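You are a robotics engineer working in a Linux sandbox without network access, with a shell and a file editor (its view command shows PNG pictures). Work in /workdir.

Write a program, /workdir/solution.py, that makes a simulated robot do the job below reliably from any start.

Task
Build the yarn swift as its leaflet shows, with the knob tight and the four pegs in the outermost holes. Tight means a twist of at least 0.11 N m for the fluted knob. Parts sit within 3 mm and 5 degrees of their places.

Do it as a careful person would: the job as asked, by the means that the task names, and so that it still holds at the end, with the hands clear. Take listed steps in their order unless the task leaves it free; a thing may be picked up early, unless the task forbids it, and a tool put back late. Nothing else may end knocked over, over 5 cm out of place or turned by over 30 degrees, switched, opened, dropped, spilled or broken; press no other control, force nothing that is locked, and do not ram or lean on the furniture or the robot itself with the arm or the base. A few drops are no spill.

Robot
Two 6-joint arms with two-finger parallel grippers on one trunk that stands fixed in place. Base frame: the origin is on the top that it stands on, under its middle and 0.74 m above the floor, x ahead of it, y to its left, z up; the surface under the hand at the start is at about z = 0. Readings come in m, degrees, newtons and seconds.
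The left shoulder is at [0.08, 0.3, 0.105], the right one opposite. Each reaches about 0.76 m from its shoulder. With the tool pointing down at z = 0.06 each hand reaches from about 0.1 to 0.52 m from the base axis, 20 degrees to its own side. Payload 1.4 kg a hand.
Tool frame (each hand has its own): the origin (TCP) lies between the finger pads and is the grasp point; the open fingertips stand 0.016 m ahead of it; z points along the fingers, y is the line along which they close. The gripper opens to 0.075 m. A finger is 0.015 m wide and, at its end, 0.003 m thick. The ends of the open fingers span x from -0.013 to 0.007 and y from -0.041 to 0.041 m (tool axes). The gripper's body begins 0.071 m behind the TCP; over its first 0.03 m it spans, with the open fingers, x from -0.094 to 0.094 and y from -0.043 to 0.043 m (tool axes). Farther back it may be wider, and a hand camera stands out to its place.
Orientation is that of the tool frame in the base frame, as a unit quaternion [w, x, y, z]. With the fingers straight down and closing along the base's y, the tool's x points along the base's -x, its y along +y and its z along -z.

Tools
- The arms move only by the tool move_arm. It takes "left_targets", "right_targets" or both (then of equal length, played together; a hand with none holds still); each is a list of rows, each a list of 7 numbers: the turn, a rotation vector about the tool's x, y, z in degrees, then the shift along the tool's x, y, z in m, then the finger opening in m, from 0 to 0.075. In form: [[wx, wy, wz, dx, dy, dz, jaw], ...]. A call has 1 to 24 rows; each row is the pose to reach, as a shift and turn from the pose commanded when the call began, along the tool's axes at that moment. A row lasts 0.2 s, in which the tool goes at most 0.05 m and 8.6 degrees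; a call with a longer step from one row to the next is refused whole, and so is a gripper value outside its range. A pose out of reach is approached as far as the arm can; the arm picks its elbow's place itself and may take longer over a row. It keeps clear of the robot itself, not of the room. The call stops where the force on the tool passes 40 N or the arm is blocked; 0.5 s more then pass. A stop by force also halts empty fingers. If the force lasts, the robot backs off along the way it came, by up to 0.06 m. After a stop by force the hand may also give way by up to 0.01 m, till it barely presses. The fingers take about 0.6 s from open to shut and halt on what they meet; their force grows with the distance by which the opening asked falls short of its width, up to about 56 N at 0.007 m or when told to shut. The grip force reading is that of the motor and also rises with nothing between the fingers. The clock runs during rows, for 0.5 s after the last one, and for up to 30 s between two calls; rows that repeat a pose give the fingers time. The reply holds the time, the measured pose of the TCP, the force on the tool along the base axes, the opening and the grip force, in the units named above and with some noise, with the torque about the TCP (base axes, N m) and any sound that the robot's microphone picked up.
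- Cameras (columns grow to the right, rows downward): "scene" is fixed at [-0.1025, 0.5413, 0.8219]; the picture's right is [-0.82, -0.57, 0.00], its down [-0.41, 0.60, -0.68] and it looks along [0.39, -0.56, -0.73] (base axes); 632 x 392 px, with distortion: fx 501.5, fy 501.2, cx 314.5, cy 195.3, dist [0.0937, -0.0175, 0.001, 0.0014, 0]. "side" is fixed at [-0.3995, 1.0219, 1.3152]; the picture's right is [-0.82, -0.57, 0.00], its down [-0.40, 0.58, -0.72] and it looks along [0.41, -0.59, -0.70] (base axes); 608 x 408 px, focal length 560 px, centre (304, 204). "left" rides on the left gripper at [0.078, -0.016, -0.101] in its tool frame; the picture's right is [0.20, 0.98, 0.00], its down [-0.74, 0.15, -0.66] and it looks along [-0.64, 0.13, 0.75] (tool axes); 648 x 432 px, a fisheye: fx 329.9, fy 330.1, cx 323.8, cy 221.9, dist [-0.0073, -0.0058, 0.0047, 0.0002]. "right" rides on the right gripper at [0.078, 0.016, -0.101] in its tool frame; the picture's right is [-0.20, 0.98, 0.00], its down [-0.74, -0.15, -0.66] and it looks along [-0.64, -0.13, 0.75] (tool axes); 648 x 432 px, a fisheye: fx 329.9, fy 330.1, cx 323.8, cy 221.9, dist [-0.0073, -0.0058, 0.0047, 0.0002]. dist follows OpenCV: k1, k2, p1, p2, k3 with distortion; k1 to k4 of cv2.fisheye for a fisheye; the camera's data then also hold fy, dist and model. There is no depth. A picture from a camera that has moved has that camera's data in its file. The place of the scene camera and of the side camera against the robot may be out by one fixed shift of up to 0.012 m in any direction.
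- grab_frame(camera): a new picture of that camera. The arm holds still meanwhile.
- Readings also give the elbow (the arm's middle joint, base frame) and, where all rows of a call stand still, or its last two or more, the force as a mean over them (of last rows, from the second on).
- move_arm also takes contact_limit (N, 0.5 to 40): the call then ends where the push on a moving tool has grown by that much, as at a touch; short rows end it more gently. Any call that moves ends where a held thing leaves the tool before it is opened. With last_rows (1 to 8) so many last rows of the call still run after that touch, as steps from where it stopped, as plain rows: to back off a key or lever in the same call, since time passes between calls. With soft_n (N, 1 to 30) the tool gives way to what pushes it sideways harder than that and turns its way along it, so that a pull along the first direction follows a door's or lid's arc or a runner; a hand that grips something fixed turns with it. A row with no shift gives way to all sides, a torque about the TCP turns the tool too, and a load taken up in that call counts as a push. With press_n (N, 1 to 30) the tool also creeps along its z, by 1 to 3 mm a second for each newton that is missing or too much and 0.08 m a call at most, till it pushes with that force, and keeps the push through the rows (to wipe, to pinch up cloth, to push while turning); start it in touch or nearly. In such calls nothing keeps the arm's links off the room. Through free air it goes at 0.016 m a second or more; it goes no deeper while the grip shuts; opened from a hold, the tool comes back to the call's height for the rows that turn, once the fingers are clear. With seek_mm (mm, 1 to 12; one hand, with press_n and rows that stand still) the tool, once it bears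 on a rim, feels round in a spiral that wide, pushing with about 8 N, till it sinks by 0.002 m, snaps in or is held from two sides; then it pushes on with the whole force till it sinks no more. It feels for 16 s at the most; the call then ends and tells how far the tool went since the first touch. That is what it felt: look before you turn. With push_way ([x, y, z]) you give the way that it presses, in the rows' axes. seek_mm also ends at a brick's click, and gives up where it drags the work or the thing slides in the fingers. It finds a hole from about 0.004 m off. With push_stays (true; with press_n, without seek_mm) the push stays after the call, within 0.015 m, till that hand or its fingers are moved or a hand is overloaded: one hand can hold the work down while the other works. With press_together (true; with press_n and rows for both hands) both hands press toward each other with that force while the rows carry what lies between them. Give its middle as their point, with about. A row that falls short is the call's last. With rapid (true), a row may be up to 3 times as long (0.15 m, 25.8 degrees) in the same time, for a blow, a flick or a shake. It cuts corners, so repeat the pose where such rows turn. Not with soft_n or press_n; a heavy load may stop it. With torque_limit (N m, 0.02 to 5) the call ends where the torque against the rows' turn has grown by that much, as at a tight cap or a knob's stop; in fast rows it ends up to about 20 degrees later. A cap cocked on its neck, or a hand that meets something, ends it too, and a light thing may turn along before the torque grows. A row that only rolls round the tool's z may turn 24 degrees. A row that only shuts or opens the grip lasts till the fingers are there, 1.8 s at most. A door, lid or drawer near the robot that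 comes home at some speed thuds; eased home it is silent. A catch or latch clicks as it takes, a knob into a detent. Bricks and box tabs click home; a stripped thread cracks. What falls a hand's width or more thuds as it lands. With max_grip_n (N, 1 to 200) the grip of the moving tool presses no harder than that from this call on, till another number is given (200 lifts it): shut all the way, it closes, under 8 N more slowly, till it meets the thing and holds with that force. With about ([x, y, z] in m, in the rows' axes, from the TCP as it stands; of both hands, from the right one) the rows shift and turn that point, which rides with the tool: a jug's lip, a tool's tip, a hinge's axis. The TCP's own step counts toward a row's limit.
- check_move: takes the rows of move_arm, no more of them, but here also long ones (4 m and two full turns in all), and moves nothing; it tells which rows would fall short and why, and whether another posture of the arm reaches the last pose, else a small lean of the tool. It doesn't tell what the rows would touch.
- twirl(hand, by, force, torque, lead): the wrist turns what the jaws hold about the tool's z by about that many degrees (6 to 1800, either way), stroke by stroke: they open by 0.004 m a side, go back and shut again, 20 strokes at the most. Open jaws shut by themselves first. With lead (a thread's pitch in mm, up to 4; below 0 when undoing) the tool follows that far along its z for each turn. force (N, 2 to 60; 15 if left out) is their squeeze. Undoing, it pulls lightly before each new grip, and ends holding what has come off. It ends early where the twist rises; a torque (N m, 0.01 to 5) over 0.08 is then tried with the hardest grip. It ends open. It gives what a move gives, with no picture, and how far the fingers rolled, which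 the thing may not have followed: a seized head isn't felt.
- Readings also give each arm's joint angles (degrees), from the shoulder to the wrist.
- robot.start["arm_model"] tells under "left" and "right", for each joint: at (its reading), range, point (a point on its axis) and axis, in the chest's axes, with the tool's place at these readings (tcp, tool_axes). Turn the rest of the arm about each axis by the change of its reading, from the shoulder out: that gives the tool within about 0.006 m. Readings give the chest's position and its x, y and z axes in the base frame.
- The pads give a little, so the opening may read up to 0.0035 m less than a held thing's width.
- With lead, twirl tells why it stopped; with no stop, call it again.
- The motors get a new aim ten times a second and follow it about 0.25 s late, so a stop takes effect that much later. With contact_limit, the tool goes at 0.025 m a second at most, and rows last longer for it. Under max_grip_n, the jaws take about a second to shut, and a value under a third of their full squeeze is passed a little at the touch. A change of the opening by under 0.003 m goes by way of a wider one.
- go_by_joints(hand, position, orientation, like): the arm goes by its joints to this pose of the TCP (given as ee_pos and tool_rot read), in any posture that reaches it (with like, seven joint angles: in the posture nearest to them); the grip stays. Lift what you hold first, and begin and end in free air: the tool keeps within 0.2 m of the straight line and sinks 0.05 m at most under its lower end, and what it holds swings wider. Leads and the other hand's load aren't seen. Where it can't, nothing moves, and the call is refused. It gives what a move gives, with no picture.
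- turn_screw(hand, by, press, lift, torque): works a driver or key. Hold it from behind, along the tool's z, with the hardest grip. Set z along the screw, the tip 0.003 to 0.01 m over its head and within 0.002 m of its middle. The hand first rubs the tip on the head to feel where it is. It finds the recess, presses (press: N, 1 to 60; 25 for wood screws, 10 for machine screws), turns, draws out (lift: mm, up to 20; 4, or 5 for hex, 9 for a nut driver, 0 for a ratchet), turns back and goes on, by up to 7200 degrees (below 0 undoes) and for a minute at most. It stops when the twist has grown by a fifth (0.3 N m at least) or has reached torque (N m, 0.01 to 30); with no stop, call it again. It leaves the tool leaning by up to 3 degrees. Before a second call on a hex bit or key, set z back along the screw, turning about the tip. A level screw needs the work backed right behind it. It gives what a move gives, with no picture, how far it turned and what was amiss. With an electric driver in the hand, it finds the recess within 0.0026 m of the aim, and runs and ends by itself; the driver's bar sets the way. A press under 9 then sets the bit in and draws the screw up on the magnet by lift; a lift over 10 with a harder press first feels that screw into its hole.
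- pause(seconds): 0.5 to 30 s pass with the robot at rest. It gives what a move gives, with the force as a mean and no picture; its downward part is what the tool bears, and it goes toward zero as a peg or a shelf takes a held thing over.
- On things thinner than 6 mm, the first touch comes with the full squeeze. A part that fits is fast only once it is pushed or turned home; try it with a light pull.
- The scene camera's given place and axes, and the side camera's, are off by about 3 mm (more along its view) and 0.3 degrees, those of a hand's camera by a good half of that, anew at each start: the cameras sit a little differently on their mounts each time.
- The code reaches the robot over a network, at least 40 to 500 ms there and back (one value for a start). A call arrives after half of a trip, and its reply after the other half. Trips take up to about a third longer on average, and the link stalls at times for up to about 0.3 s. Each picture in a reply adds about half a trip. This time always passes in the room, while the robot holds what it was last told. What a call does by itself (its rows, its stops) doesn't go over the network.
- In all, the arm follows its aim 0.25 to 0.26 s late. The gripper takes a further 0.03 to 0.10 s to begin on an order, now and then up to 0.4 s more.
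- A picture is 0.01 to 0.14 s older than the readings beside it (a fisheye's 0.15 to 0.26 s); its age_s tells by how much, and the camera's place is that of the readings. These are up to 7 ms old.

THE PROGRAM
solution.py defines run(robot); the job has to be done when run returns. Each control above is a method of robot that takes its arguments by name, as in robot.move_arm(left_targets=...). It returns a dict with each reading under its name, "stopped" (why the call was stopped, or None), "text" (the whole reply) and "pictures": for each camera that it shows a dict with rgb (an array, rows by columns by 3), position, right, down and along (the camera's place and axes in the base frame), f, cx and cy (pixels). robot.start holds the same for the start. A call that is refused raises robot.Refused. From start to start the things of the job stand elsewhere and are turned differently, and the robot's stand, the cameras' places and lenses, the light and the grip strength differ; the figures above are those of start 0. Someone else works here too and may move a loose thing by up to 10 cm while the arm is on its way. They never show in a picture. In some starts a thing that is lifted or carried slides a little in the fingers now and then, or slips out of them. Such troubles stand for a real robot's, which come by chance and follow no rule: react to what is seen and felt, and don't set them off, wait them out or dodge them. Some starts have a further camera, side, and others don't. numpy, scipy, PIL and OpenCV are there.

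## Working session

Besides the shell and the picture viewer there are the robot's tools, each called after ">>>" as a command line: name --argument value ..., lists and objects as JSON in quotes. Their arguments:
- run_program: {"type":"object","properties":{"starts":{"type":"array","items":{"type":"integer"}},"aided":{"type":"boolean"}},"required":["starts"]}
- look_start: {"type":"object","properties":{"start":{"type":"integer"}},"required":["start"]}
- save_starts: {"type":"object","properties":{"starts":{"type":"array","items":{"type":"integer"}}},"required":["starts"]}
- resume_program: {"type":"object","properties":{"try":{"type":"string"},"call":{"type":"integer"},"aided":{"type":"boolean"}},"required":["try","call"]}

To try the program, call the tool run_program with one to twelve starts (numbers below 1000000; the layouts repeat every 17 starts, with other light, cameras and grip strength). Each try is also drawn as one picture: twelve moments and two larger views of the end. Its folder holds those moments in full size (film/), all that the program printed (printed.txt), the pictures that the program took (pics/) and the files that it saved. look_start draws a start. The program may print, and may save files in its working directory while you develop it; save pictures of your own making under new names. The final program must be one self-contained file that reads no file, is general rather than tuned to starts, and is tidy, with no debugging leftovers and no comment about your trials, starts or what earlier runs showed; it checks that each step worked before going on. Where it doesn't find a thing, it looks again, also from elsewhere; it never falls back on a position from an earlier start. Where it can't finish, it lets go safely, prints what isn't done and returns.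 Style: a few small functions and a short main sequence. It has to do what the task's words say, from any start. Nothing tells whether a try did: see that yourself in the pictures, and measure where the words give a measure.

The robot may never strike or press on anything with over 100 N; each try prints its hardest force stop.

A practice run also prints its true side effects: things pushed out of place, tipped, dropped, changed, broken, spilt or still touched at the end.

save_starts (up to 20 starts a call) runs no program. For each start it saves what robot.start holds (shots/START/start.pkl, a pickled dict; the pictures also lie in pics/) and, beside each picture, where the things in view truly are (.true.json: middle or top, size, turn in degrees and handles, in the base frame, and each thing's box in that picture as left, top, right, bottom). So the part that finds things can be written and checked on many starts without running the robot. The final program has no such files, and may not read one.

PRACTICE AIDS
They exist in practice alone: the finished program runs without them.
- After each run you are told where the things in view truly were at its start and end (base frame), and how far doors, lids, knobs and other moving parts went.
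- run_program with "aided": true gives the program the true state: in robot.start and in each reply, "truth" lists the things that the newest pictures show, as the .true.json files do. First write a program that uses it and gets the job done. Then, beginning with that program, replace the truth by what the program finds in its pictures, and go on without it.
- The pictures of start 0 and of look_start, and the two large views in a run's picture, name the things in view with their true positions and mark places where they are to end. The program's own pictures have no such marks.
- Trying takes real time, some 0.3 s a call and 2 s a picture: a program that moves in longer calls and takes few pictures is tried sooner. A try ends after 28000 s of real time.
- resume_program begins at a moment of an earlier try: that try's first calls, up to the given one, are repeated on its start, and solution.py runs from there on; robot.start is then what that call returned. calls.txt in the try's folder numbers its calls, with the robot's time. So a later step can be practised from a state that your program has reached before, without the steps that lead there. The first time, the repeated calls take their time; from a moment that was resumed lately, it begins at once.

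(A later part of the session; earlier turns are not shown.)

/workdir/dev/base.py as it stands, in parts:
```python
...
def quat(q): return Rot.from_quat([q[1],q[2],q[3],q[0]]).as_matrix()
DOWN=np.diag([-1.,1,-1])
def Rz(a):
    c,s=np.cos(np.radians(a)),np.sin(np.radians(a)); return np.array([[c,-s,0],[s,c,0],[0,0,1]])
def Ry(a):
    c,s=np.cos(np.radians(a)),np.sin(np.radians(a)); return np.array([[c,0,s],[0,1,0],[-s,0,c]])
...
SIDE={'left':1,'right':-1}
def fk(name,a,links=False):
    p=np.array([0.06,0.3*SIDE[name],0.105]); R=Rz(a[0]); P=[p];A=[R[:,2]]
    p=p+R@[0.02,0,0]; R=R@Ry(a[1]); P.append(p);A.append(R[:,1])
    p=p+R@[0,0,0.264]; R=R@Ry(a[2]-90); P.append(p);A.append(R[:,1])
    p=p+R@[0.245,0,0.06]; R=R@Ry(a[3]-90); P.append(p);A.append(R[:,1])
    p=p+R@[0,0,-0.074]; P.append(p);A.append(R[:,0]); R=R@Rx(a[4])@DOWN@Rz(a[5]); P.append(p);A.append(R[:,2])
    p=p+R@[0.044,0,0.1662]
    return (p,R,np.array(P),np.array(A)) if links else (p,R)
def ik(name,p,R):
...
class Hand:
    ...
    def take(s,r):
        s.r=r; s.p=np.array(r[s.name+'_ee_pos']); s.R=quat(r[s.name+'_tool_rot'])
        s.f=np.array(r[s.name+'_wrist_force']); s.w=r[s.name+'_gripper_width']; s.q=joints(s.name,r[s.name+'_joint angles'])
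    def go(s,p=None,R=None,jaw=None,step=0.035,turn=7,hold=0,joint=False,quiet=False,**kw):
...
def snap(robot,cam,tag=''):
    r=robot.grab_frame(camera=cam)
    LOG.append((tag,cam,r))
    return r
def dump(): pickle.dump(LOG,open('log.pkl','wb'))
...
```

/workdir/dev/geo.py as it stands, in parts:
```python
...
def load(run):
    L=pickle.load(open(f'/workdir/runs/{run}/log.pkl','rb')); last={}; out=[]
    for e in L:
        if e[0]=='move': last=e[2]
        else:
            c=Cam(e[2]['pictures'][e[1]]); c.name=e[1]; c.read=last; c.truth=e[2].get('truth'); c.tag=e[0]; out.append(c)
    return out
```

```bash
cd /workdir; cat dev/geo.py; cat dev/fit0.py; cat dev/em0.py
```

```text
from vis import *
from scipy.spatial import ConvexHull
G=dict(foot_r=0.08,foot_h=0.018,foot_b=0.003,shank_r=0.005,shank_z=0.078,tip_r=0.004,sp_r=0.024,sp_hole=0.006,sp_b=0.0005,wa_r=0.019,wa_hole=0.006,
 arm_w=0.017,arm_l=0.22,arm_b=0.0015,arm_c=0.006,h1=0.2,h2=0.165,h3=0.13,hole=0.006,chole=0.006,notch=0.018,kn_r=0.018,kn_lobe=0.004,kn_z=0.008,kn_b=0.002,stem=0.01,
 peg_r=0.007,peg_r2=0.007,ball=0.0105,ball_z=0.1145,bl_b=0.002)
def ring(r,z,n=48,c=(0,0)):
    a=np.arange(n)*2*np.pi/n; return np.stack([c[0]+r*np.cos(a),c[1]+r*np.sin(a),np.full(n,z)],1)
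def prof(z0,z1,b):
    return [(b*(1-np.sin(a)),z0+b*(1-np.cos(a))) for a in np.radians([0,30,60,90])]+[(b*(1-np.sin(a)),z1-b*(1-np.cos(a))) for a in np.radians([0,30,60,90])]
def drum(r,z0,z1,b=0,n=48,cs=((0,0),)): return np.vstack([ring(r-d,z,n,c) for d,z in prof(z0,z1,b) for c in cs])
def slab(l,w,z0,z1,c,b): return drum(c,z0,z1,b,16,[(i*(l-c),j*(w-c)) for i in(-1,1) for j in(-1,1)])
def model(kind,g):
    if kind=='swift foot': return dict(solid={'disc':drum(g['foot_r'],0,g['foot_h'],g['foot_b'],96),'shank':drum(g['shank_r'],g['foot_h'],g['shank_z']),'tip':drum(g['tip_r'],g['shank_z'],0.09)},loop={})
    if kind=='thick spacer': return dict(solid={'body':drum(g['sp_r'],0,0.022,g['sp_b'])},loop={'hole':ring(g['sp_hole'],0.022)})
    if kind=='nylon washer': return dict(solid={'body':drum(g['wa_r'],0,0.008,0.0003)},loop={'hole':ring(g['wa_hole'],0.008)})
    if 'swift arm' in kind:
        L={f'h{i}{s}':ring(g['hole'],0.02,24,(s*g[f'h{i}'],0)) for i in(1,2,3) for s in(-1,1)}
        L['c']=ring(g['chole'],0.02 if 'upper' in kind else 0.01,24)
        return dict(solid={'body':slab(g['arm_l'],g['arm_w'],0,0.02,g['arm_c'],g['arm_b'])},loop=L)
    if kind=='fluted knob': return dict(solid={'body':drum(g['kn_lobe'],g['kn_z'],0.026,g['kn_b'],24,ring(g['kn_r']-g['kn_lobe'],0,6)[:,:2]),'stem':drum(g['stem'],0,g['kn_z'])},loop={})
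    if kind=='swift peg': return dict(solid={'rod':np.vstack([ring(g['peg_r'],0.015),ring(g['peg_r2'],0.11)]),'ball':np.vstack([ring(g['ball']*np.cos(a),g['ball_z']+g['ball']*np.sin(a),24) for a in np.radians(np.arange(-80,90,10))])},loop={})
    if kind=='peg block': return dict(solid={'body':slab(0.025,0.095,0,0.024,0.004,g['bl_b'])},loop={})
def outline(V,eye):
    D=V-eye; ax=D.mean(0); ax/=np.linalg.norm(ax)
    if (D@ax).min()<0.3*np.linalg.norm(D,axis=1).max(): ax=np.array([0,0,-1.]) if (D[:,2]<0).all() else ax
    u=np.cross(ax,[0.6,0.8,0.0]); u/=np.linalg.norm(u); v=np.cross(ax,u)
    q=np.stack([D@u,D@v],1)/(D@ax)[:,None]
    return V[cv2.convexHull(q.astype(np.float32)*1000,returnPoints=False)[:,0]]
def dense(P,step):
    P=np.vstack([P,P[:1]]); s=np.r_[0,np.cumsum(np.linalg.norm(np.diff(P,axis=0),axis=1))]
    t=np.linspace(0,s[-1],max(12,int(s[-1]/step)),endpoint=False)
    return np.stack([np.interp(t,s,P[:,k]) for k in range(3)],1)
def curves(things,g,eye):
    out=[]
    for i,t in enumerate(things):
        m=model(t['name'],g)
        if m is None: continue
        R,p=t['R'],t['p']
        for k,V in m['solid'].items(): out.append((i,k,outline(V@R.T+p,eye),True))
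        for k,V in m['loop'].items(): out.append((i,k,V@R.T+p,False))
    return out
def from_truth(T): return [dict(name=t['name'],R=Rz(t['yaw']),p=np.array([*t['centre'][:2],t['foot_top_z'][0]])) for t in T if model(t['name'],G)]
def overlay(cam,things,g,p=None,R=None,k=2):
    im=cv2.resize(cam.rgb,None,fx=k,fy=k,interpolation=cv2.INTER_CUBIC); p=cam.p if p is None else p
    for i,_,P,_ in curves(things,g,p):
        u=cam.px(dense(P,0.002),p,R); u=(u+0.5)*k-0.5
        cv2.polylines(im,[np.round(u*16).astype(np.int32)],True,(0,255,0),1,cv2.LINE_AA,4)
    return im[::-1,::-1].copy() if cam.fish else im
def load(run):
    L=pickle.load(open(f'/workdir/runs/{run}/log.pkl','rb')); last={}; out=[]
    for e in L:
        if e[0]=='move': last=e[2]
        else:
            c=Cam(e[2]['pictures'][e[1]]); c.name=e[1]; c.read=last; c.truth=e[2].get('truth'); c.tag=e[0]; out.append(c)
    return out
from geo import *
from scipy.ndimage import map_coordinates
from scipy.optimize import least_squares
MASK={n:cv2.dilate(np.load(f'/workdir/dev/mask_{n}.npy'),np.ones((9,9),np.uint8)) for n in SIDE}
def prep(c):
    im=c.rgb.astype(np.float32); lr=np.log((im[...,2]+5)/(im[...,0]+5)); m=(lr>0.12)&(im.max(2)>70)
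    c.table=np.median(im[m],0); t=c.table
    im=cv2.GaussianBlur(im,(0,0),0.7)
    c.F={'warm':(im[...,0]/t[0]-im[...,2]/t[2]),'dark':-(im/t).mean(2),'light':(im/t).mean(2)}
def samp(F,u): return cv2.remap(F,u[...,0].astype(np.float32),u[...,1].astype(np.float32),cv2.INTER_LINEAR,borderMode=cv2.BORDER_REPLICATE)
def feat(name,k):
    if k in('tip',): return 'light'
    if k=='shank': return None
    if k=='stem': return 'warm'
    if name=='thick spacer': return 'dark'
    if k in('body','disc','rod','ball'): return 'warm' if name!='nylon washer' else 'light'
    return 'dark'
def samples(c,things,g,p,R,step=0.003):
    cs=curves(things,g,p); S=[]
    polys=[(i,k,c.px(dense(P,0.004),p,R).astype(np.float32),np.linalg.norm(things[i]['p']-p)) for i,k,P,sol in cs if sol]
    occ=[]
    for i,k,u,d in polys:
        m=np.zeros(c.rgb.shape[:2],np.uint8); cv2.fillPoly(m,[np.round(u).astype(np.int32)],1); occ.append(m)
    tot=np.sum(occ,0).astype(np.uint8)
    for j,(i,k,P,sol) in enumerate(cs):
        f=feat(things[i]['name'],k)
        if f is None: continue
        Q=dense(P,step if sol and k not in('tip',) else 0.002); u=c.px(Q,p,R); t=np.roll(u,-1,0)-np.roll(u,1,0); t/=np.linalg.norm(t,axis=1)[:,None]+1e-9
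        n=np.stack([t[:,1],-t[:,0]],1)
        if cv2.contourArea(u.astype(np.float32),True)<0: n=-n
        ok=(u[:,0]>8)&(u[:,0]<640)&(u[:,1]>8)&(u[:,1]<424)&(np.linalg.norm(Q-p,axis=1)<0.45)
        ui=np.clip(np.round(u+3*n*sol).astype(int),0,[647,431])
        ok&=MASK[c.name][ui[:,1],ui[:,0]]==0
        if k=='tip': ok&=Q[:,2]>0.081
        elif sol: ok&=tot[ui[:,1],ui[:,0]]==0
        else: ok&=tot[ui[:,1],ui[:,0]]<=1
        if ok.any(): S.append((j,f,Q[ok],u[ok],n[ok]))
    return S,cs
def edges(c,f,u,n,rng):
    d=np.arange(-rng-1,rng+1.01,0.5); pr=samp(c.F[f],u[:,None]+d[None,:,None]*n[:,None]); gr=pr[:,:-4]-pr[:,4:]; dd=d[2:-2]
    k=np.argmax(gr*np.exp(-0.3*(dd/rng)**2),1); k=np.clip(k,1,len(dd)-2); r=np.arange(len(u))
    a,b,e=gr[r,k-1],gr[r,k],gr[r,k+1]; off=np.clip(0.5*(a-e)/np.minimum(a-2*b+e,-1e-6),-1,1)
    return dd[k]+off*0.5,(b>0.04)&(b>=a*0.98)&(b>=e*0.98)
def fitcam(c,things,g,p,R,ranges=(25,18,12,8,5,3,2,2)):
    p0,R0=p,R
    for rng in ranges:
        S,cs=samples(c,things,g,p,R); Q=[];N=[];U=[];J=[]
        for j,f,q,u,n in S:
            d,ok=edges(c,f,u,n,rng); Q.append(q[ok]);N.append(n[ok]);U.append((u+d[:,None]*n)[ok]);J.append(np.full(ok.sum(),j))
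        Q,N,U,J=map(np.concatenate,(Q,N,U,J))
        def res(x): 
            pp,RR=p+x[:3],Rot.from_rotvec(x[3:]).as_matrix()@R
            return np.r_[((c.px(Q,pp,RR)-U)*N).sum(1)/(rng/4),(pp-p0)/0.02,Rot.from_matrix(RR@R0.T).as_rotvec()/0.1]
        x=least_squares(res,np.zeros(6),loss='cauchy',x_scale=0.01).x
        r=res(x)[:-6]*rng/4
        p,R=p+x[:3],Rot.from_rotvec(x[3:]).as_matrix()@R
    return p,R,(Q,N,U,J,r,cs)
if __name__=='__main__':
    C=load('003_start7'); T=from_truth(C[-2].truth); C=C[:-2]; out=[]
    for c in C:
        prep(c); p,R,(Q,N,U,J,r,cs)=fitcam(c,T,G,c.p,c.R); out.append((p,R))
        print(c.name,((p-c.p)*1000).round(1),Rot.from_matrix(R@c.R.T).as_rotvec(degrees=True).round(2),len(r),np.median(abs(r)).round(2))
    pickle.dump(out,open('poses7.pkl','wb'))
    save('/workdir/pics/m2.png',grid([overlay(C[i],T,G,*out[i],k=1) for i in (1,4,14,20,25,29)],2))
from geo import *
from scipy.optimize import least_squares
C=load('003_start7')[:-2]; poses,T,G2,covs=pickle.load(open('ba7.pkl','rb'))
def rv(v): return Rot.from_rotvec(v).as_matrix()
def pred(n,a,x,cp,cR):
    s=np.radians(a); 
    t2=np.sin(s[1]); t3=np.sin(s[1]+s[2]-0.24); t4=np.sin(s[1]+s[2]+s[3])
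    dq=x[:6]+np.array([0,x[18]*t2+x[19]*t3,x[20]*t3,x[21]*t4,0,0])
    p,R=fk(n,a+np.degrees(dq)); b=np.array([0.06,0.3*SIDE[n],0.105]); B=rv(x[9:12])
    p=b+B@(p-b)+x[6:9]; R=B@R
    return p+R@(cp+x[12:15]),R@rv(x[15:18])@cR
for n in SIDE:
  D=[]
  for c,(p,R),cv in zip(C,poses,covs):
    if c.name!=n: continue
    tp=np.array(c.read[n+'_ee_pos']); tR=quat(c.read[n+'_tool_rot']); a=joints(n,c.read[n+'_joint angles'])
    D.append((ik(n,tp,tR),tR.T@(c.p-tp),tR.T@c.R,p,R,np.linalg.cholesky(np.linalg.inv(cv+np.diag([2e-4]*3+[5e-4]*3)**2)),c))
  cp=np.mean([d[1] for d in D],0); cR=Rot.from_matrix([d[2] for d in D]).mean().as_matrix()
  for mode in ('tool','cam'):
   for name,sd in (('offs+shift',[.05]*6+[.03]*3+[1e-6]*3+[.002]*3+[.003]*3+[1e-6]*4),('+tilt',[.05]*6+[.03]*3+[.02]*3+[.002]*3+[.003]*3+[1e-6]*4),('+tool',[.05]*6+[.03]*3+[.02]*3+[.02]*3+[.05]*3+[1e-6]*4),('+flex',[.05]*6+[.03]*3+[.02]*3+[.02]*3+[.05]*3+[.02]*4)):
    sd=np.array(sd)
    def raw(x):
        o=[]
        for a,_,_,p,R,L,c in D:
            if mode=='cam': tR=c.R@cR.T; a=ik(n,c.p-tR@cp,tR)
            pp,RR=pred(n,a,x,cp,cR); o.append(np.r_[p-pp,Rot.from_matrix(R@RR.T).as_rotvec()])
        return np.array(o)
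    f=lambda y: np.r_[np.concatenate([d[5].T@e for d,e in zip(D,raw(y*sd))]),y]
    r=least_squares(f,np.zeros(22),loss='soft_l1'); x=r.x*sd; E=raw(x)
    print(n,mode,name,'cost',round(r.cost,1),'rms mm',(np.sqrt((E[:,:3]**2).mean(0))*1000).round(2),'deg',np.degrees(np.sqrt((E[:,3:]**2).mean(0))).round(2))
    if mode=='tool': print('    dq',np.degrees(x[:6]).round(2),'base',(x[6:9]*1000).round(1),np.degrees(x[9:12]).round(2),'tool',(x[12:15]*1000).round(1),np.degrees(x[15:18]).round(2),'flex',np.degrees(x[18:]).round(2))
  prev=None
  for (a,_,_,p,R,L,c),e in zip(D,E):
    tp=np.array(c.read[n+'_ee_pos']); Rw=Rz(-a[0]); et=e[:3]+np.cross(e[3:],tp-p)
    print(a.round(0),'' if prev is None else (a-prev).round(0),'tcp res',(Rw@et*1000).round(1),np.degrees(Rw@e[3:]).round(2)); prev=a
```

```bash
cd /workdir; ls pics shots/7 shots/7/pics; cd dev; python3 em0.py 2>&1 | grep -v "tcp res"; cat ../shots/7/pics/*scene*.true.json | head -c 3000
```

```text
pics:
m.png
m2.png
sc_a.png
sc_b.png
sc_c.png

shots/7:
pics
start.pkl

shots/7/pics:
000_left.json
000_left.png
000_left.true.json
000_right.json
000_right.png
000_right.true.json
000_scene.json
000_scene.png
000_scene.true.json
000_side.json
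000_side.png
000_side.true.json
left tool offs+shift cost 56.6 rms mm [0.51 1.01 0.94] deg [0.28 0.17 0.12]
    dq [ 0.64 -0.5   0.55  5.32 -1.76 -1.89] base [24.1  1.  -8.3] [-0.  0.  0.] tool [ 0.2 -0.5 -2.5] [-0.03 -0.05  0.  ] flex [0. 0. 0. 0.]
left tool +tilt cost 55.3 rms mm [0.51 1.   0.88] deg [0.27 0.17 0.12]
    dq [ 0.56 -0.68  0.62  5.24 -1.64 -1.88] base [24.   0.6 -8.5] [-0.11  0.18  0.09] tool [ 0.2 -0.6 -3.1] [ 0.01 -0.02  0.  ] flex [ 0.  0. -0.  0.]
left tool +tool cost 54.1 rms mm [0.53 1.   0.87] deg [0.27 0.17 0.12]
    dq [ 0.58 -0.69  0.73  5.13 -1.61 -0.99] base [24.   0.4 -8.8] [-0.13  0.18  0.09] tool [-0.1 -2.4 -3.8] [ 0.02 -0.02 -0.87] flex [0. 0. 0. 0.]
left tool +flex cost 46.5 rms mm [0.52 0.94 0.79] deg [0.26 0.14 0.13]
    dq [ 0.6  -0.91  0.91  4.98 -1.51 -0.98] base [25.3  0.1 -5.1] [-0.17  0.31  0.09] tool [-0.4 -2.2 -0.7] [ 0.09 -0.01 -0.87] flex [ 0.38 -0.26  0.22  0.81]
left cam offs+shift cost 53.2 rms mm [0.44 1.03 1.08] deg [0.28 0.16 0.1 ]
left cam +tilt cost 49.6 rms mm [0.48 1.06 0.94] deg [0.27 0.16 0.11]
left cam +tool cost 48.0 rms mm [0.49 1.08 0.94] deg [0.27 0.16 0.11]
left cam +flex cost 41.8 rms mm [0.49 1.02 0.87] deg [0.26 0.14 0.11]
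right tool offs+shift cost 432.8 rms mm [0.89 1.27 1.32] deg [0.46 0.35 0.12]
    dq [ 0.65 -0.37  0.52 -0.36 -1.69  3.08] base [ 1.1 -1.1 -2.4] [-0. -0.  0.] tool [-1.3  0.4 -1. ] [-0.   -0.03 -0.  ] flex [-0.  0.  0.  0.]
right tool +tilt cost 132.6 rms mm [0.96 0.48 0.8 ] deg [0.07 0.38 0.11]
    dq [ 0.26  0.96  0.32 -0.35 -1.02  2.74] base [ 0.6 -1.3 -1.8] [ 0.01 -1.1   0.04] tool [-0.6  0.5 -0.8] [ 0.17 -0.21 -0.  ] flex [ 0. -0. -0.  0.]
right tool +tool cost 131.3 rms mm [0.96 0.47 0.8 ] deg [0.07 0.38 0.11]
    dq [ 0.25  0.96  0.32 -0.34 -1.02  1.47] base [ 0.6 -1.3 -1.9] [ 0.02 -1.1   0.04] tool [-1.   3.3 -0.8] [ 0.19 -0.21  1.27] flex [ 0. -0. -0.  0.]
right tool +flex cost 114.2 rms mm [0.91 0.49 0.7 ] deg [0.06 0.36 0.11]
    dq [ 0.26  1.15  0.61 -0.38 -1.    1.48] base [ 0.6 -1.2  1.9] [-0.01 -1.09  0.04] tool [-1.3  3.2  3.2] [ 0.18 -0.2   1.28] flex [ 0.2  -0.4  -0.17  0.92]
right cam offs+shift cost 451.8 rms mm [0.81 1.37 1.35] deg [0.5  0.31 0.12]
right cam +tilt cost 120.5 rms mm [0.9  0.44 0.73] deg [0.05 0.36 0.1 ]
right cam +tool cost 119.8 rms mm [0.9  0.44 0.73] deg [0.05 0.36 0.1 ]
right cam +flex cost 102.6 rms mm [0.88 0.45 0.63] deg [0.04 0.34 0.1 ]
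{"time_s": 0.0, "things": [{"name": "swift foot", "centre": [0.265, -0.014, 0.045], "size": [0.16, 0.16, 0.09], "yaw": -67.0, "tilt": 0, "foot_top_z": [0.0, 0.09], "box": [303, 198, 361, 253]}, {"name": "thick spacer", "centre": [0.278, -0.169, 0.011], "size": [0.048, 0.048, 0.022], "yaw": -12.0, "tilt": 0, "foot_top_z": [0.0, 0.022], "box": [379, 215, 399, 234]}, {"name": "nylon washer", "centre": [0.362, -0.205, 0.004], "size": [0.038, 0.038, 0.008], "yaw": 21.0, "tilt": 0, "foot_top_z": [0.0, 0.008], "box": [391, 196, 405, 208]}, {"name": "lower swift arm", "centre": [0.408, 0.359, 0.01], "size": [0.44, 0.034, 0.02], "yaw": 4.0, "tilt": 0, "foot_top_z": [0.0, 0.02], "box": [188, 132, 233, 245]}, {"name": "upper swift arm", "centre": [0.459, -0.185, 0.01], "size": [0.44, 0.034, 0.02], "yaw": -88.0, "tilt": 0, "foot_top_z": [0.0, 0.02], "box": [318, 166, 464, 184]}, {"name": "swift peg", "centre": [0.255, 0.175, 0.072], "size": [0.021, 0.021, 0.125], "yaw": -93.0, "tilt": 0, "foot_top_z": [0.009, 0.134], "box": [251, 195, 266, 223]}, {"name": "swift peg", "centre": [0.3, 0.172, 0.072], "size": [0.021, 0.021, 0.125], "yaw": -93.0, "tilt": 0, "foot_top_z": [0.009, 0.134], "box": [256, 181, 269, 210]}, {"name": "swift peg", "centre": [0.345, 0.17, 0.072], "size": [0.021, 0.021, 0.125], "yaw": -93.0, "tilt": 0, "foot_top_z": [0.009, 0.134], "box": [261, 167, 273, 197]}, {"name": "swift peg", "centre": [0.39, 0.167, 0.072], "size": [0.021, 0.021, 0.125], "yaw": -93.0, "tilt": 0, "foot_top_z": [0.009, 0.134], "box": [265, 156, 276, 185]}, {"name": "fluted knob", "centre": [0.346, -0.355, 0.013], "size": [0.036, 0.036, 0.026], "yaw": -147.0, "tilt": 0, "foot_top_z": [0.0, 0.026], "box": [447, 200, 463, 214]}, {"name": "peg block", "centre": [0.323, 0.171, 0.012], "size": [0.05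, 0.19, 0.024], "yaw": -93.0, "tilt": 0, "foot_top_z": [0.0, 0.024], "box": [251, 176, 284, 235]}, {"name": "tulip bloom", "centre": [0.4, 0.45, 0.02], "size": [0.034, 0.034, 0.04], "yaw": -90.0, "tilt": 0, "foot_top_z": [0.0, 0.04], "box": [179, 168, 189, 183]}, {"name": "tulip bloom", "centre": [0.3, 0.45, 0.02], "size": [0.034, 0.034, 0.04], "yaw": -90.0, "tilt": 0, "foot_top_z": [0.0, 0.04]}, {"name": "tulip bloom", "centre": [0.35, 0.525, 0.02], "size": [0.034, 0.034, 0.04], "yaw": -90.0, "tilt": 0, "foot_top_z": [0.0, 0.04]}, {"name": "tulip bloom", "centre": [0.45, 0.525, 0.02], "size": [0.034, 0.034, 0.04], "yaw": -90.0, "tilt": 0, "foot_top_z": [0.0, 0.04]}, {"name": "tulip bloom", "centre": [0.25, 0.525, 0.02], "size": [0.034, 0.034, 0.04], "yaw": -90.0, "tilt": 0, "foot_top_z": [0.0, 0.04], "box": [120, 207, 141, 225]}]}
```

View /workdir/start0/pics/000_scene.png

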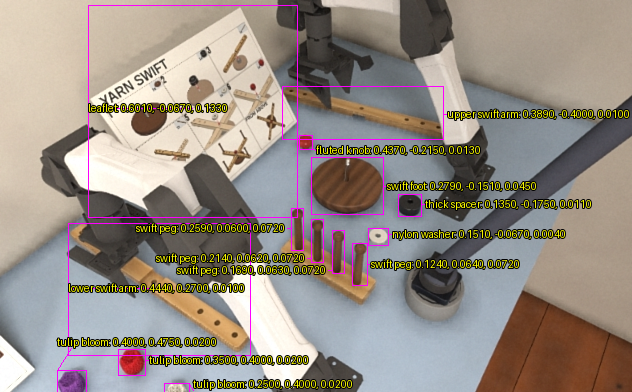

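```bash
cd /workdir/dev; cat > cal7.py <<'EOF'
from geo import *
from scipy.optimize import least_squares
import em0
EOF
python3 - <<'EOF' 2>&1 | tail -5
import sys; sys.path.insert(0,'/workdir/dev')
from geo import *
from scipy.optimize import least_squares
C=load('003_start7')[:-2]; poses,T,G2,covs=pickle.load(open('ba7.pkl','rb'))
def rv(v): return Rot.from_rotvec(v).as_matrix()
def pred(n,a,x,cp,cR):
    p,R=fk(n,a+np.degrees(x[:6])); b=np.array([0.06,0.3*SIDE[n],0.105]); B=rv(x[9:12])
    p=b+B@(p-b)+x[6:9]; R=B@R
    return p+R@(cp+x[12:15]),R@rv(x[15:18])@cR
out={}
for n in SIDE:
  D=[]
  for c,(p,R),cv in zip(C,poses,covs):
    if c.name!=n: continue
    tp=np.array(c.read[n+'_ee_pos']); tR=quat(c.read[n+'_tool_rot'])
    D.append((ik(n,tp,tR),tR.T@(c.p-tp),tR.T@c.R,p,R,np.linalg.cholesky(np.linalg.inv(cv+np.diag([2e-4]*3+[5e-4]*3)**2)),c))
  cp=np.mean([d[1] for d in D],0); cR=Rot.from_matrix([d[2] for d in D]).mean().as_matrix()
  sd=np.array([.05]*6+[.03]*3+[.02]*3+[.0012]*3+[.003]*3)
  def raw(x):
    o=[]
    for a,_,_,p,R,L,c in D:
        pp,RR=pred(n,a,x,cp,cR); o.append(np.r_[p-pp,Rot.from_matrix(R@RR.T).as_rotvec()])
    return np.array(o)
  f=lambda y: np.r_[np.concatenate([d[5].T@e for d,e in zip(D,raw(y*sd))]),y]
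  x=least_squares(f,np.zeros(18),loss='soft_l1').x*sd
  out[n]=x.round(5).tolist()
open('cal7.txt','w').write('CAL='+repr(out)+'\n'); print(out)
print([(t['name'],t['p'].round(4)) for t in T])
EOF
rm cal7.py
cat > exp.py <<'EOF'
def rv(v): return Rot.from_rotvec(v).as_matrix()
def true_pose(n,p,R):
    x=np.array(CAL[n]); p,R=fk(n,ik(n,p,R)+np.degrees(x[:6])); b=np.array([0.06,0.3*SIDE[n],0.105]); B=rv(x[9:12])
    return b+B@(p-b)+x[6:9],B@R
def read_pose(n,p,R):
    x=np.array(CAL[n]); b=np.array([0.06,0.3*SIDE[n],0.105]); B=rv(x[9:12])
    return fk(n,ik(n,b+B.T@(np.array(p)-x[6:9]-b),B.T@R)-np.degrees(x[:6]))
class H(Hand):
    off=np.zeros(3)
    def tp(s): return true_pose(s.name,s.p,s.R)
    def to(s,p,R=None,fix=0,tag='',**kw):
        if R is not None: s.TR=R
        s.Tp=np.array(p,float)
        a,b=read_pose(s.name,s.Tp,s.TR)
        if kw.get('joint'): s.off=np.zeros(3)
        r=s.go(a+s.off,b,quiet=True,**kw)
        for i in range(fix):
            e=a-s.p
            if np.linalg.norm(e[:2])<0.0005: break
            s.off=s.off+e*0.8; r=s.go(a+s.off,b,quiet=True)
        s.show(tag,r); return r
    def show(s,tag,r=None):
        if r is not None: s.take(r)
        p,R=s.tp()
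        print(f"{tag:8s}",s.name[0],'t %.1f'%s.r['time_s'],'true',(p*1000).round(1),'err',((p-s.Tp)*1000).round(1),Rot.from_matrix(R@s.TR.T).as_rotvec(degrees=True).round(1),'f',s.f,'tq',s.r[s.name+'_wrist_torque'],'w',s.w,s.r[s.name+'_grip_force'],(s.r['stopped'] or '')[:90],[(k,v) for k,v in s.r.items() if 'sound' in k or 'heard' in k])
    def az(s,p): return np.degrees(np.arctan2(p[1]-0.3*SIDE[s.name],p[0]-0.06))
def tool(az,tilt=0): return Rz(az)@Ry(-tilt)@DOWN
def see(robot,cams,names):
    for c in cams:
        r=snap(robot,c)
        for t in r.get('truth',[]):
            if any(n in t['name'] for n in names): print('   ',c,t['name'],t['centre'],'yaw',t['yaw'],'tilt',t['tilt'],t['foot_top_z'],{k:v for k,v in t.items() if k not in('name','centre','yaw','tilt','foot_top_z','size','box')})
EOF
cat > t1.py <<'EOF'
def run(robot):
    L,R=H(robot,'left'),H(robot,'right')
    B=np.array([0.265,-0.014]); S=np.array([0.278,-0.169])
    R.to([*S,0.1],tool(R.az(S)),joint=True,fix=1,tag='above')
    R.to([*S,0.04],fix=2,tag='near')
    R.to([*S,0.018],fix=1,tag='down')
    see(robot,['right'],['spacer'])
    R.to([*S,0.018],jaw=0.0,hold=3,tag='grip')
    R.to([*S,0.12],tag='lift')
    see(robot,['right'],['spacer'])
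    R.to([*B,0.12],tool(R.az(B)),joint=True,fix=3,tag='over')
    see(robot,['right'],['spacer','foot'])
    for z in (0.105,0.098,0.09,0.08,0.065,0.05,0.04):
        r=R.to([*B,z],contact_limit=8,tag='z%.3f'%z)
        if r['stopped']: print(r['text']); break
    see(robot,['right','scene'],['spacer','foot'])
    dump()
EOF
cat base.py cal7.txt exp.py t1.py > ../solution.py
```

```text
{'left': [0.00961, -0.01177, 0.00931, 0.09296, -0.02894, -0.03328, 0.02405, 0.00075, -0.00816, -0.00168, 0.00296, 0.00151, 0.00016, -0.00051, -0.00236, 0.00014, -0.00041, 0.00024], 'right': [0.0045, 0.01686, 0.00563, -0.0061, -0.01788, 0.04815, 0.00061, -0.00127, -0.00163, 0.00024, -0.01918, 0.00072, -0.00055, 0.0005, -0.00064, 0.00303, -0.00365, -0.00028]}
[('swift foot', array([ 0.2651, -0.0135,  0.    ])), ('thick spacer', array([ 0.278 , -0.1692,  0.    ])), ('nylon washer', array([ 0.3613, -0.2052,  0.    ])), ('lower swift arm', array([0.4076, 0.3591, 0.    ])), ('upper swift arm', array([ 0.4593, -0.1848,  0.    ])), ('swift peg', array([0.2551, 0.1749, 0.009 ])), ('swift peg', array([0.3002, 0.1722, 0.009 ])), ('swift peg', array([0.3452, 0.1694, 0.009 ])), ('swift peg', array([0.3903, 0.167 , 0.009 ])), ('fluted knob', array([ 0.3461, -0.3547,  0.    ])), ('peg block', array([0.3228, 0.1708, 0.    ]))]
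```

>>> run_program --starts '[7]' --aided true

```text
start 7: the program ran to its end; ended at 13 s after 16 calls; force stops 0; side effects: swift spacer is still touched; picture: runs/005_start7/film.png
truly, at the start (base frame, m): swift foot middle [0.265, -0.014, 0.045], turned -67.0 degrees; thick spacer middle [0.278, -0.169, 0.011], turned -12.0 degrees; nylon washer middle [0.362, -0.205, 0.004], turned 21.0 degrees; lower swift arm middle [0.408, 0.359, 0.01], turned 4.0 degrees; upper swift arm middle [0.459, -0.185, 0.01], turned -88.0 degrees; swift peg middle [0.255, 0.175, 0.072], turned -93.0 degrees; swift peg middle [0.3, 0.172, 0.072], turned -93.0 degrees; swift peg middle [0.345, 0.17, 0.072], turned -93.0 degrees; swift peg middle [0.39, 0.167, 0.072], turned -93.0 degrees; fluted knob middle [0.346, -0.355, 0.013], turned -147.0 degrees; peg block middle [0.323, 0.171, 0.012], turned -93.0 degrees; tulip bloom middle [0.4, 0.45, 0.02], turned -90.0 degrees; tulip bloom middle [0.3, 0.45, 0.02], turned -90.0 degrees; tulip bloom middle [0.35, 0.525, 0.02], turned -90.0 degrees; tulip bloom middle [0.45, 0.525, 0.02], turned -90.0 degrees; tulip bloom middle [0.25, 0.525, 0.02], turned -90.0 degrees
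truly, at the end (base frame, m): swift foot middle [0.265, -0.014, 0.045], turned -67.0 degrees; thick spacer middle [0.265, -0.014, 0.109], turned 12.0 degrees; nylon washer middle [0.362, -0.205, 0.004], turned 21.0 degrees; lower swift arm middle [0.408, 0.359, 0.01], turned 4.0 degrees; upper swift arm middle [0.459, -0.185, 0.01], turned -88.0 degrees; swift peg middle [0.255, 0.175, 0.072], turned -93.0 degrees; swift peg middle [0.3, 0.172, 0.072], turned -93.0 degrees; swift peg middle [0.345, 0.17, 0.072], turned -93.0 degrees; swift peg middle [0.39, 0.167, 0.072], turned -93.0 degrees; fluted knob middle [0.346, -0.355, 0.013], turned -147.0 degrees; peg block middle [0.323, 0.171, 0.012], turned -93.0 degrees; tulip bloom middle [0.4, 0.45, 0.02], turned -90.0 degrees; tulip bloom middle [0.3, 0.45, 0.02], turned -90.0 degrees; tulip bloom middle [0.35, 0.525, 0.02], turned -90.0 degrees; tulip bloom middle [0.45, 0.525, 0.02], turned -90.0 degrees; tulip bloom middle [0.25, 0.525, 0.02], turned -90.0 degrees
  42.2] err [-0.4 -0.1  2.2] [ 0.  -0.3  0.1] f [ 0.2 -0.2  2.1] tq [-0.02, 0.03, 0.03] w 0.075 0.0  []
down     r t 5.2 true [ 277.5 -169.4   18.5] err [-0.5 -0.4  0.5] [-0.  -0.1  0.1] f [-0.7 -0.7 -0.6] tq [-0.01, 0.04, 0.03] w 0.075 0.2  []
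    right thick spacer [0.278, -0.169, 0.011] yaw -12.0 tilt 0 [0.0, 0.022] {}
grip     r t 7.0 true [ 278.1 -169.2   18.3] err [ 0.1 -0.2  0.3] [-0.1 -0.2  0. ] f [-0.6  1.1  0.9] tq [-0.02, 0.04, 0.05] w 0.0468 54.3  []
lift     r t 8.2 true [ 277.3 -170.3  116.7] err [-0.7 -1.3 -3.3] [-0.2  0.2 -0. ] f [-3.1 -2.4 -3.7] tq [0.04, -0.02, -0.02] w 0.0468 54.0  []
    right thick spacer [0.277, -0.169, 0.109] yaw -12.0 tilt 0 [0.098, 0.12] {}
over     r t 11.5 true [265.2 -13.8 119.4] err [ 0.2  0.2 -0.6] [-0.1  0.1  0. ] f [0.6 0.2 0.3] tq [0.03, -0.03, 0.01] w 0.0468 53.8  []
    right swift foot [0.265, -0.014, 0.045] yaw -67.0 tilt 0 [0.0, 0.09] {}
    right thick spacer [0.266, -0.013, 0.112] yaw 12.0 tilt 0 [0.101, 0.123] {}
z0.105   r t 12.6 true [264.9 -14.4 116.8] err [-0.1 -0.4 11.8] [-0.2  0.2  0. ] f [0.7 0.2 0.1] tq [0.01, 0.02, -0.01] w 0.0468 54.0 stopped in row 1 (right hand): the force on the tool changed by as much as was asked; the  []
time_s: 12.6
left_ee_pos: [0.3971, 0.2968, 0.1039]
left_tool_rot: [-0.011, 0.0, 1.0, -0.003]
left_wrist_force: [0.5, 0.3, 0.5]
left_wrist_torque: [0.0, 0.0, 0.02]
left_gripper_width: 0.075
left_grip_force: 0.1
left_joint angles: [0.3, 25.6, 0.0, 78.1, 77.5, 89.7, 0.3]
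left_elbow: [0.194, 0.299, 0.343]
right_ee_pos: [0.2651, -0.014, 0.1215]
right_tool_rot: [-0.007, -0.476, 0.879, 0.015]
right_wrist_force: [0.7, 0.2, 0.1]
right_wrist_torque: [0.01, 0.02, -0.01]
right_gripper_width: 0.0468
right_grip_force: 54.0
right_joint angles: [53.8, 28.1, 0.0, 70.2, 81.7, 88.1, -3.0]
right_elbow: [0.1449, -0.1831, 0.338]
right joints allow a turn about the tool's z of: [120.0, -120.0]
chest position: [-0.0001, 0.0001, 0.105]
chest axes: [[1.0, 0.0, 0.0], [0.0, 1.0, 0.0], [0.0, 0.0, 1.0]]
head pan, tilt: [4.2, 53.9]
stopped in row 1 (right hand): the force on the tool changed by as much as was asked; the commanded pose now lies on the row's line, as far along as the tool got
    right swift foot [0.265, -0.014, 0.045] yaw -67.0 tilt 0 [0.0, 0.09] {}
    right thick spacer [0.265, -0.014, 0.109] yaw 12.0 tilt 0 [0.098, 0.121] {}
    scene swift foot [0.265, -0.014, 0.045] yaw -67.0 tilt 0 [0.0, 0.09] {}
    scene thick spacer [0.265, -0.014, 0.109] yaw 12.0 tilt 0 [0.098, 0.121] {}
```

```bash
cd /workdir/dev; cat > t1.py <<'EOF'
def run(robot):
    L,R=H(robot,'left'),H(robot,'right')
    B=np.array([0.265,-0.0137]); S=np.array([0.278,-0.169])
    R.to([*S,0.1],tool(R.az(S)),joint=True,fix=1,tag='above')
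    R.to([*S,0.04],fix=2,tag='near')
    R.to([*S,0.018],fix=1,tag='down')
    R.to([*S,0.018],jaw=0.0,hold=3,tag='grip')
    R.to([*S,0.12],tag='lift')
    R.to([*B,0.12],tool(R.az(B)),joint=True,fix=3,tag='over')
    for d in (0,0.0015,0.0025,0.0035,0.005):
        P=B+[d,0]
        R.to([*P,0.118],tag='up')
        R.to([*P,0.113],fix=3,tag='d%.1f'%(d*1e3))
        for z in (0.1,0.09,0.08):
            R.to([*P,z],step=0.005,tag='z%.3f'%z)
        see(robot,['right'],['spacer','foot'])
    dump()
EOF
cat base.py cal7.txt exp.py t1.py > ../solution.py
```

```text
(no output)
```

>>> run_program --starts '[7]' --aided true

```text
start 7: the program ran to its end; ended at 47 s after 52 calls; force stops 0; side effects: swift spacer is still touched; picture: runs/006_start7/film.png
truly, at the start (base frame, m): swift foot middle [0.265, -0.014, 0.045], turned -67.0 degrees; thick spacer middle [0.278, -0.169, 0.011], turned -12.0 degrees; nylon washer middle [0.362, -0.205, 0.004], turned 21.0 degrees; lower swift arm middle [0.408, 0.359, 0.01], turned 4.0 degrees; upper swift arm middle [0.459, -0.185, 0.01], turned -88.0 degrees; swift peg middle [0.255, 0.175, 0.072], turned -93.0 degrees; swift peg middle [0.3, 0.172, 0.072], turned -93.0 degrees; swift peg middle [0.345, 0.17, 0.072], turned -93.0 degrees; swift peg middle [0.39, 0.167, 0.072], turned -93.0 degrees; fluted knob middle [0.346, -0.355, 0.013], turned -147.0 degrees; peg block middle [0.323, 0.171, 0.012], turned -93.0 degrees; tulip bloom middle [0.4, 0.45, 0.02], turned -90.0 degrees; tulip bloom middle [0.3, 0.45, 0.02], turned -90.0 degrees; tulip bloom middle [0.35, 0.525, 0.02], turned -90.0 degrees; tulip bloom middle [0.45, 0.525, 0.02], turned -90.0 degrees; tulip bloom middle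 [0.25, 0.525, 0.02], turned -90.0 degrees
truly, at the end (base frame, m): swift foot middle [0.265, -0.014, 0.045], turned -67.0 degrees; thick spacer middle [0.27, -0.013, 0.101], turned 12.0 degrees; nylon washer middle [0.362, -0.205, 0.004], turned 21.0 degrees; lower swift arm middle [0.408, 0.359, 0.01], turned 4.0 degrees; upper swift arm middle [0.459, -0.185, 0.01], turned -88.0 degrees; swift peg middle [0.255, 0.175, 0.072], turned -93.0 degrees; swift peg middle [0.3, 0.172, 0.072], turned -93.0 degrees; swift peg middle [0.345, 0.17, 0.072], turned -93.0 degrees; swift peg middle [0.39, 0.167, 0.072], turned -93.0 degrees; fluted knob middle [0.346, -0.355, 0.013], turned -147.0 degrees; peg block middle [0.323, 0.171, 0.012], turned -93.0 degrees; tulip bloom middle [0.4, 0.45, 0.02], turned -90.0 degrees; tulip bloom middle [0.3, 0.45, 0.02], turned -90.0 degrees; tulip bloom middle [0.35, 0.525, 0.02], turned -90.0 degrees; tulip bloom middle [0.45, 0.525, 0.02], turned -90.0 degrees; tulip bloom middle [0.25, 0.525, 0.02], turned -90.0 degrees
8. ] err [-1.   0.5  0. ] [0.1 0.2 0. ] f [-1.1 -2.4 -2.5] tq [0.04, -0.03, 0.04] w 0.0468 54.2  []
d2.5     r t 28.3 true [267.3 -13.2 114.7] err [-0.2  0.5  1.7] [0.2 0.1 0. ] f [0.5 0.5 1. ] tq [-0.02, 0.01, -0.01] w 0.0468 54.1  []
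z0.100   r t 29.5 true [267.4 -13.5 102.4] err [-0.1  0.2  2.4] [-0.   0.3 -0.1] f [ 0.7  0.8 -0.5] tq [-0.03, 0.03, -0.01] w 0.0468 53.4  []
z0.090   r t 30.5 true [266.5 -14.2  91.6] err [-1.  -0.5  1.6] [-0.1  0.5  0. ] f [1.3 2.8 1.6] tq [-0.03, 0.01, -0.02] w 0.0468 53.8  []
z0.080   r t 31.7 true [266.  -14.   81.5] err [-1.5 -0.3  1.5] [-0.1  0.5  0. ] f [ 0.   1.5 -0.2] tq [-0.04, 0.04, 0.01] w 0.0468 53.5  []
    right swift foot [0.265, -0.014, 0.045] yaw -67.0 tilt 0 [0.0, 0.09] {}
    right thick spacer [0.266, -0.014, 0.076] yaw 12.0 tilt 1 [0.065, 0.088] {}
up       r t 32.9 true [268.1 -13.8 118.8] err [-0.4 -0.1  0.8] [0.2 0.3 0. ] f [-6.9 -6.1 -4.2] tq [0.06, 0.0, -0.07] w 0.0468 53.6  []
d3.5     r t 36.1 true [268.7 -14.2 112.7] err [ 0.2 -0.5 -0.3] [0.1 0.3 0. ] f [-0.9 -0.5 -0.8] tq [0.02, -0.02, -0.04] w 0.0468 54.1  []
z0.100   r t 37.3 true [267.5 -14.7 100.3] err [-1.  -1.   0.3] [-0.1  0.7  0. ] f [0.1 0.4 0.5] tq [0.0, 0.01, -0.02] w 0.0468 53.9  []
z0.090   r t 38.3 true [266.7 -14.6  92. ] err [-1.8 -0.9  2. ] [-0.2  0.8  0. ] f [1.7 2.7 1.5] tq [-0.05, 0.07, 0.03] w 0.0468 53.9  []
z0.080   r t 39.5 true [266.5 -15.   80.5] err [-2.  -1.3  0.5] [-0.1  0.9 -0.1] f [2.2 3.9 1.8] tq [0.0, 0.01, -0.03] w 0.0468 54.1  []
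    right swift foot [0.265, -0.014, 0.045] yaw -67.0 tilt 0 [0.0, 0.09] {}
    right thick spacer [0.266, -0.014, 0.075] yaw 12.0 tilt 1 [0.064, 0.087] {}
up       r t 40.6 true [268.5 -13.9 116.6] err [-1.5 -0.2 -1.4] [0.3 0.4 0. ] f [-2.8 -3.3 -3. ] tq [0.09, 0.01, -0.01] w 0.0468 53.7  []
d5.0     r t 43.8 true [270.3 -13.8 113.3] err [ 0.3 -0.1  0.3] [0.3 0.4 0. ] f [-1.8 -1.8 -1. ] tq [0.07, 0.01, 0.01] w 0.0468 54.4  []
z0.100   r t 45.0 true [270.9 -13.3 106. ] err [0.9 0.4 6. ] [ 0.5  0.3 -0.1] f [2.4 2.7 3.7] tq [-0.02, 0.0, 0.04] w 0.0468 53.9  []
z0.090   r t 46.0 true [270.7 -13.5 105.7] err [ 0.7  0.2 15.7] [ 1.5 -0.4  0. ] f [1.  2.3 7.5] tq [0.0, 0.03, 0.03] w 0.0468 53.5  []
z0.080   r t 47.2 true [270.3 -13.3 105.2] err [ 0.3  0.4 25.2] [ 2.  -0.8  0. ] f [ 2.   2.6 13.6] tq [-0.04, -0.02, 0.03] w 0.0468 54.2  []
    right swift foot [0.265, -0.014, 0.045] yaw -67.0 tilt 0 [0.0, 0.09] {}
    right thick spacer [0.27, -0.013, 0.101] yaw 12.0 tilt 2 [0.089, 0.113] {}
```

```bash
cd /workdir; cat runs/006_start7/printed.txt | cut -c1-190
```

```text
above    r t 2.6 true [ 278.4 -168.8   99.8] err [ 0.4  0.2 -0.2] [-0.1  0.1 -0.2] f [ 1.   0.2 -0.1] tq [0.05, 0.01, 0.02] w 0.075 0.0  []
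near     r t 5.2 true [ 277.9 -169.2   39.8] err [-0.1 -0.2 -0.2] [ 0.1 -0.1 -0.3] f [-0.6 -0.7  0.2] tq [-0.01, 0.06, 0.02] w 0.075 0.2  []
down     r t 6.0 true [ 278.2 -169.4   16.8] err [ 0.2 -0.4 -1.2] [ 0.2 -0.2 -0.3] f [ 0.1 -0.8  1.7] tq [-0.03, 0.06, -0.01] w 0.075 0.0  []
grip     r t 7.6 true [ 278.1 -169.8   16.3] err [ 0.1 -0.8 -1.7] [ 0.1 -0.1 -0.1] f [0.7 0.8 0.5] tq [-0.03, 0.01, 0.0] w 0.0468 54.0  []
lift     r t 8.8 true [ 277.2 -170.5  114.9] err [-0.8 -1.5 -5.1] [-0.3  0.5 -0.1] f [-2.8 -1.3 -3. ] tq [0.01, -0.02, -0.03] w 0.0468 54.2  []
over     r t 12.8 true [265.3 -13.6 119.5] err [ 0.3  0.1 -0.5] [ 0.2 -0.1  0.1] f [1.  0.6 0.3] tq [0.02, -0.01, 0.03] w 0.0468 54.2  []
up       r t 13.6 true [264.2 -13.6 117.7] err [-0.8  0.1 -0.3] [-0.  0.  0.] f [2.  2.5 1. ] tq [-0.01, 0.0, 0.03] w 0.0468 53.7  []
d0.0     r t 15.2 true [264.5 -13.7 113.5] err [-0.5 -0.   0.5] [-0.1  0.1  0. ] f [-1.3 -1.1 -1.5] tq [0.0, 0.0, 0.0] w 0.0468 53.7  []
z0.100   r t 16.4 true [264.6 -12.6 101.4] err [-0.4  1.1  1.4] [-0. -0.  0.] f [1.  1.1 0.2] tq [-0.05, 0.02, 0.02] w 0.0468 54.1  []
z0.090   r t 17.4 true [264.6 -12.9  91.7] err [-0.4  0.8  1.7] [-0.1  0.1  0. ] f [ 1.   2.5 -0.1] tq [0.0, 0.03, 0.05] w 0.0468 53.8  []
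z0.080   r t 18.6 true [264.3 -13.1  81.5] err [-0.7  0.6  1.5] [-0.1  0.1  0. ] f [0.3 0.7 0.1] tq [0.0, 0.03, 0.0] w 0.0468 53.6  []
    right swift foot [0.265, -0.014, 0.045] yaw -67.0 tilt 0 [0.0, 0.09] {}
    right thick spacer [0.265, -0.013, 0.076] yaw 12.0 tilt 0 [0.065, 0.087] {}
up       r t 19.8 true [266.4 -12.3 119.8] err [-0.1  1.4  1.8] [ 0.2 -0.1  0. ] f [-2.3 -2.8 -2.1] tq [0.02, -0.01, -0.02] w 0.0468 54.2  []
d1.5     r t 23.0 true [266.9 -12.9 114.1] err [0.4 0.8 1.1] [-0.  0. -0.] f [-2.3 -1.7 -0.6] tq [0.0, -0.01, -0.03] w 0.0468 53.8  []
z0.100   r t 24.2 true [266.5 -13.6 101.5] err [0.  0.1 1.5] [-0.1  0.1 -0. ] f [ 0.3 -0.5 -1. ] tq [-0.01, 0.01, 0.01] w 0.0468 53.6  []
z0.090   r t 25.2 true [266.3 -14.   91.7] err [-0.2 -0.3  1.7] [-0.2  0.4 -0.1] f [-3.8 -4.   0. ] tq [-0.02, -0.04, -0.04] w 0.0468 53.9  []
z0.080   r t 26.4 true [265.7 -13.8  80.4] err [-0.8 -0.1  0.4] [-0.2  0.3 -0.1] f [ 0.7  0.7 -0.1] tq [-0.01, 0.02, 0.02] w 0.0468 54.2  []
    right swift foot [0.265, -0.014, 0.045] yaw -67.0 tilt 0 [0.0, 0.09] {}
    right thick spacer [0.266, -0.013, 0.075] yaw 12.0 tilt 1 [0.064, 0.086] {}
up       r t 27.5 true [266.5 -13.2 118. ] err [-1.   0.5  0. ] [0.1 0.2 0. ] f [-1.1 -2.4 -2.5] tq [0.04, -0.03, 0.04] w 0.0468 54.2  []
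d2.5     r t 28.3 true [267.3 -13.2 114.7] err [-0.2  0.5  1.7] [0.2 0.1 0. ] f [0.5 0.5 1. ] tq [-0.02, 0.01, -0.01] w 0.0468 54.1  []
z0.100   r t 29.5 true [267.4 -13.5 102.4] err [-0.1  0.2  2.4] [-0.   0.3 -0.1] f [ 0.7  0.8 -0.5] tq [-0.03, 0.03, -0.01] w 0.0468 53.4  []
z0.090   r t 30.5 true [266.5 -14.2  91.6] err [-1.  -0.5  1.6] [-0.1  0.5  0. ] f [1.3 2.8 1.6] tq [-0.03, 0.01, -0.02] w 0.0468 53.8  []
z0.080   r t 31.7 true [266.  -14.   81.5] err [-1.5 -0.3  1.5] [-0.1  0.5  0. ] f [ 0.   1.5 -0.2] tq [-0.04, 0.04, 0.01] w 0.0468 53.5  []
    right swift foot [0.265, -0.014, 0.045] yaw -67.0 tilt 0 [0.0, 0.09] {}
    right thick spacer [0.266, -0.014, 0.076] yaw 12.0 tilt 1 [0.065, 0.088] {}
up       r t 32.9 true [268.1 -13.8 118.8] err [-0.4 -0.1  0.8] [0.2 0.3 0. ] f [-6.9 -6.1 -4.2] tq [0.06, 0.0, -0.07] w 0.0468 53.6  []
d3.5     r t 36.1 true [268.7 -14.2 112.7] err [ 0.2 -0.5 -0.3] [0.1 0.3 0. ] f [-0.9 -0.5 -0.8] tq [0.02, -0.02, -0.04] w 0.0468 54.1  []
z0.100   r t 37.3 true [267.5 -14.7 100.3] err [-1.  -1.   0.3] [-0.1  0.7  0. ] f [0.1 0.4 0.5] tq [0.0, 0.01, -0.02] w 0.0468 53.9  []
z0.090   r t 38.3 true [266.7 -14.6  92. ] err [-1.8 -0.9  2. ] [-0.2  0.8  0. ] f [1.7 2.7 1.5] tq [-0.05, 0.07, 0.03] w 0.0468 53.9  []
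z0.080   r t 39.5 true [266.5 -15.   80.5] err [-2.  -1.3  0.5] [-0.1  0.9 -0.1] f [2.2 3.9 1.8] tq [0.0, 0.01, -0.03] w 0.0468 54.1  []
    right swift foot [0.265, -0.014, 0.045] yaw -67.0 tilt 0 [0.0, 0.09] {}
    right thick spacer [0.266, -0.014, 0.075] yaw 12.0 tilt 1 [0.064, 0.087] {}
up       r t 40.6 true [268.5 -13.9 116.6] err [-1.5 -0.2 -1.4] [0.3 0.4 0. ] f [-2.8 -3.3 -3. ] tq [0.09, 0.01, -0.01] w 0.0468 53.7  []
d5.0     r t 43.8 true [270.3 -13.8 113.3] err [ 0.3 -0.1  0.3] [0.3 0.4 0. ] f [-1.8 -1.8 -1. ] tq [0.07, 0.01, 0.01] w 0.0468 54.4  []
z0.100   r t 45.0 true [270.9 -13.3 106. ] err [0.9 0.4 6. ] [ 0.5  0.3 -0.1] f [2.4 2.7 3.7] tq [-0.02, 0.0, 0.04] w 0.0468 53.9  []
z0.090   r t 46.0 true [270.7 -13.5 105.7] err [ 0.7  0.2 15.7] [ 1.5 -0.4  0. ] f [1.  2.3 7.5] tq [0.0, 0.03, 0.03] w 0.0468 53.5  []
z0.080   r t 47.2 true [270.3 -13.3 105.2] err [ 0.3  0.4 25.2] [ 2.  -0.8  0. ] f [ 2.   2.6 13.6] tq [-0.04, -0.02, 0.03] w 0.0468 54.2  []
    right swift foot [0.265, -0.014, 0.045] yaw -67.0 tilt 0 [0.0, 0.09] {}
    right thick spacer [0.27, -0.013, 0.101] yaw 12.0 tilt 2 [0.089, 0.113] {}
```

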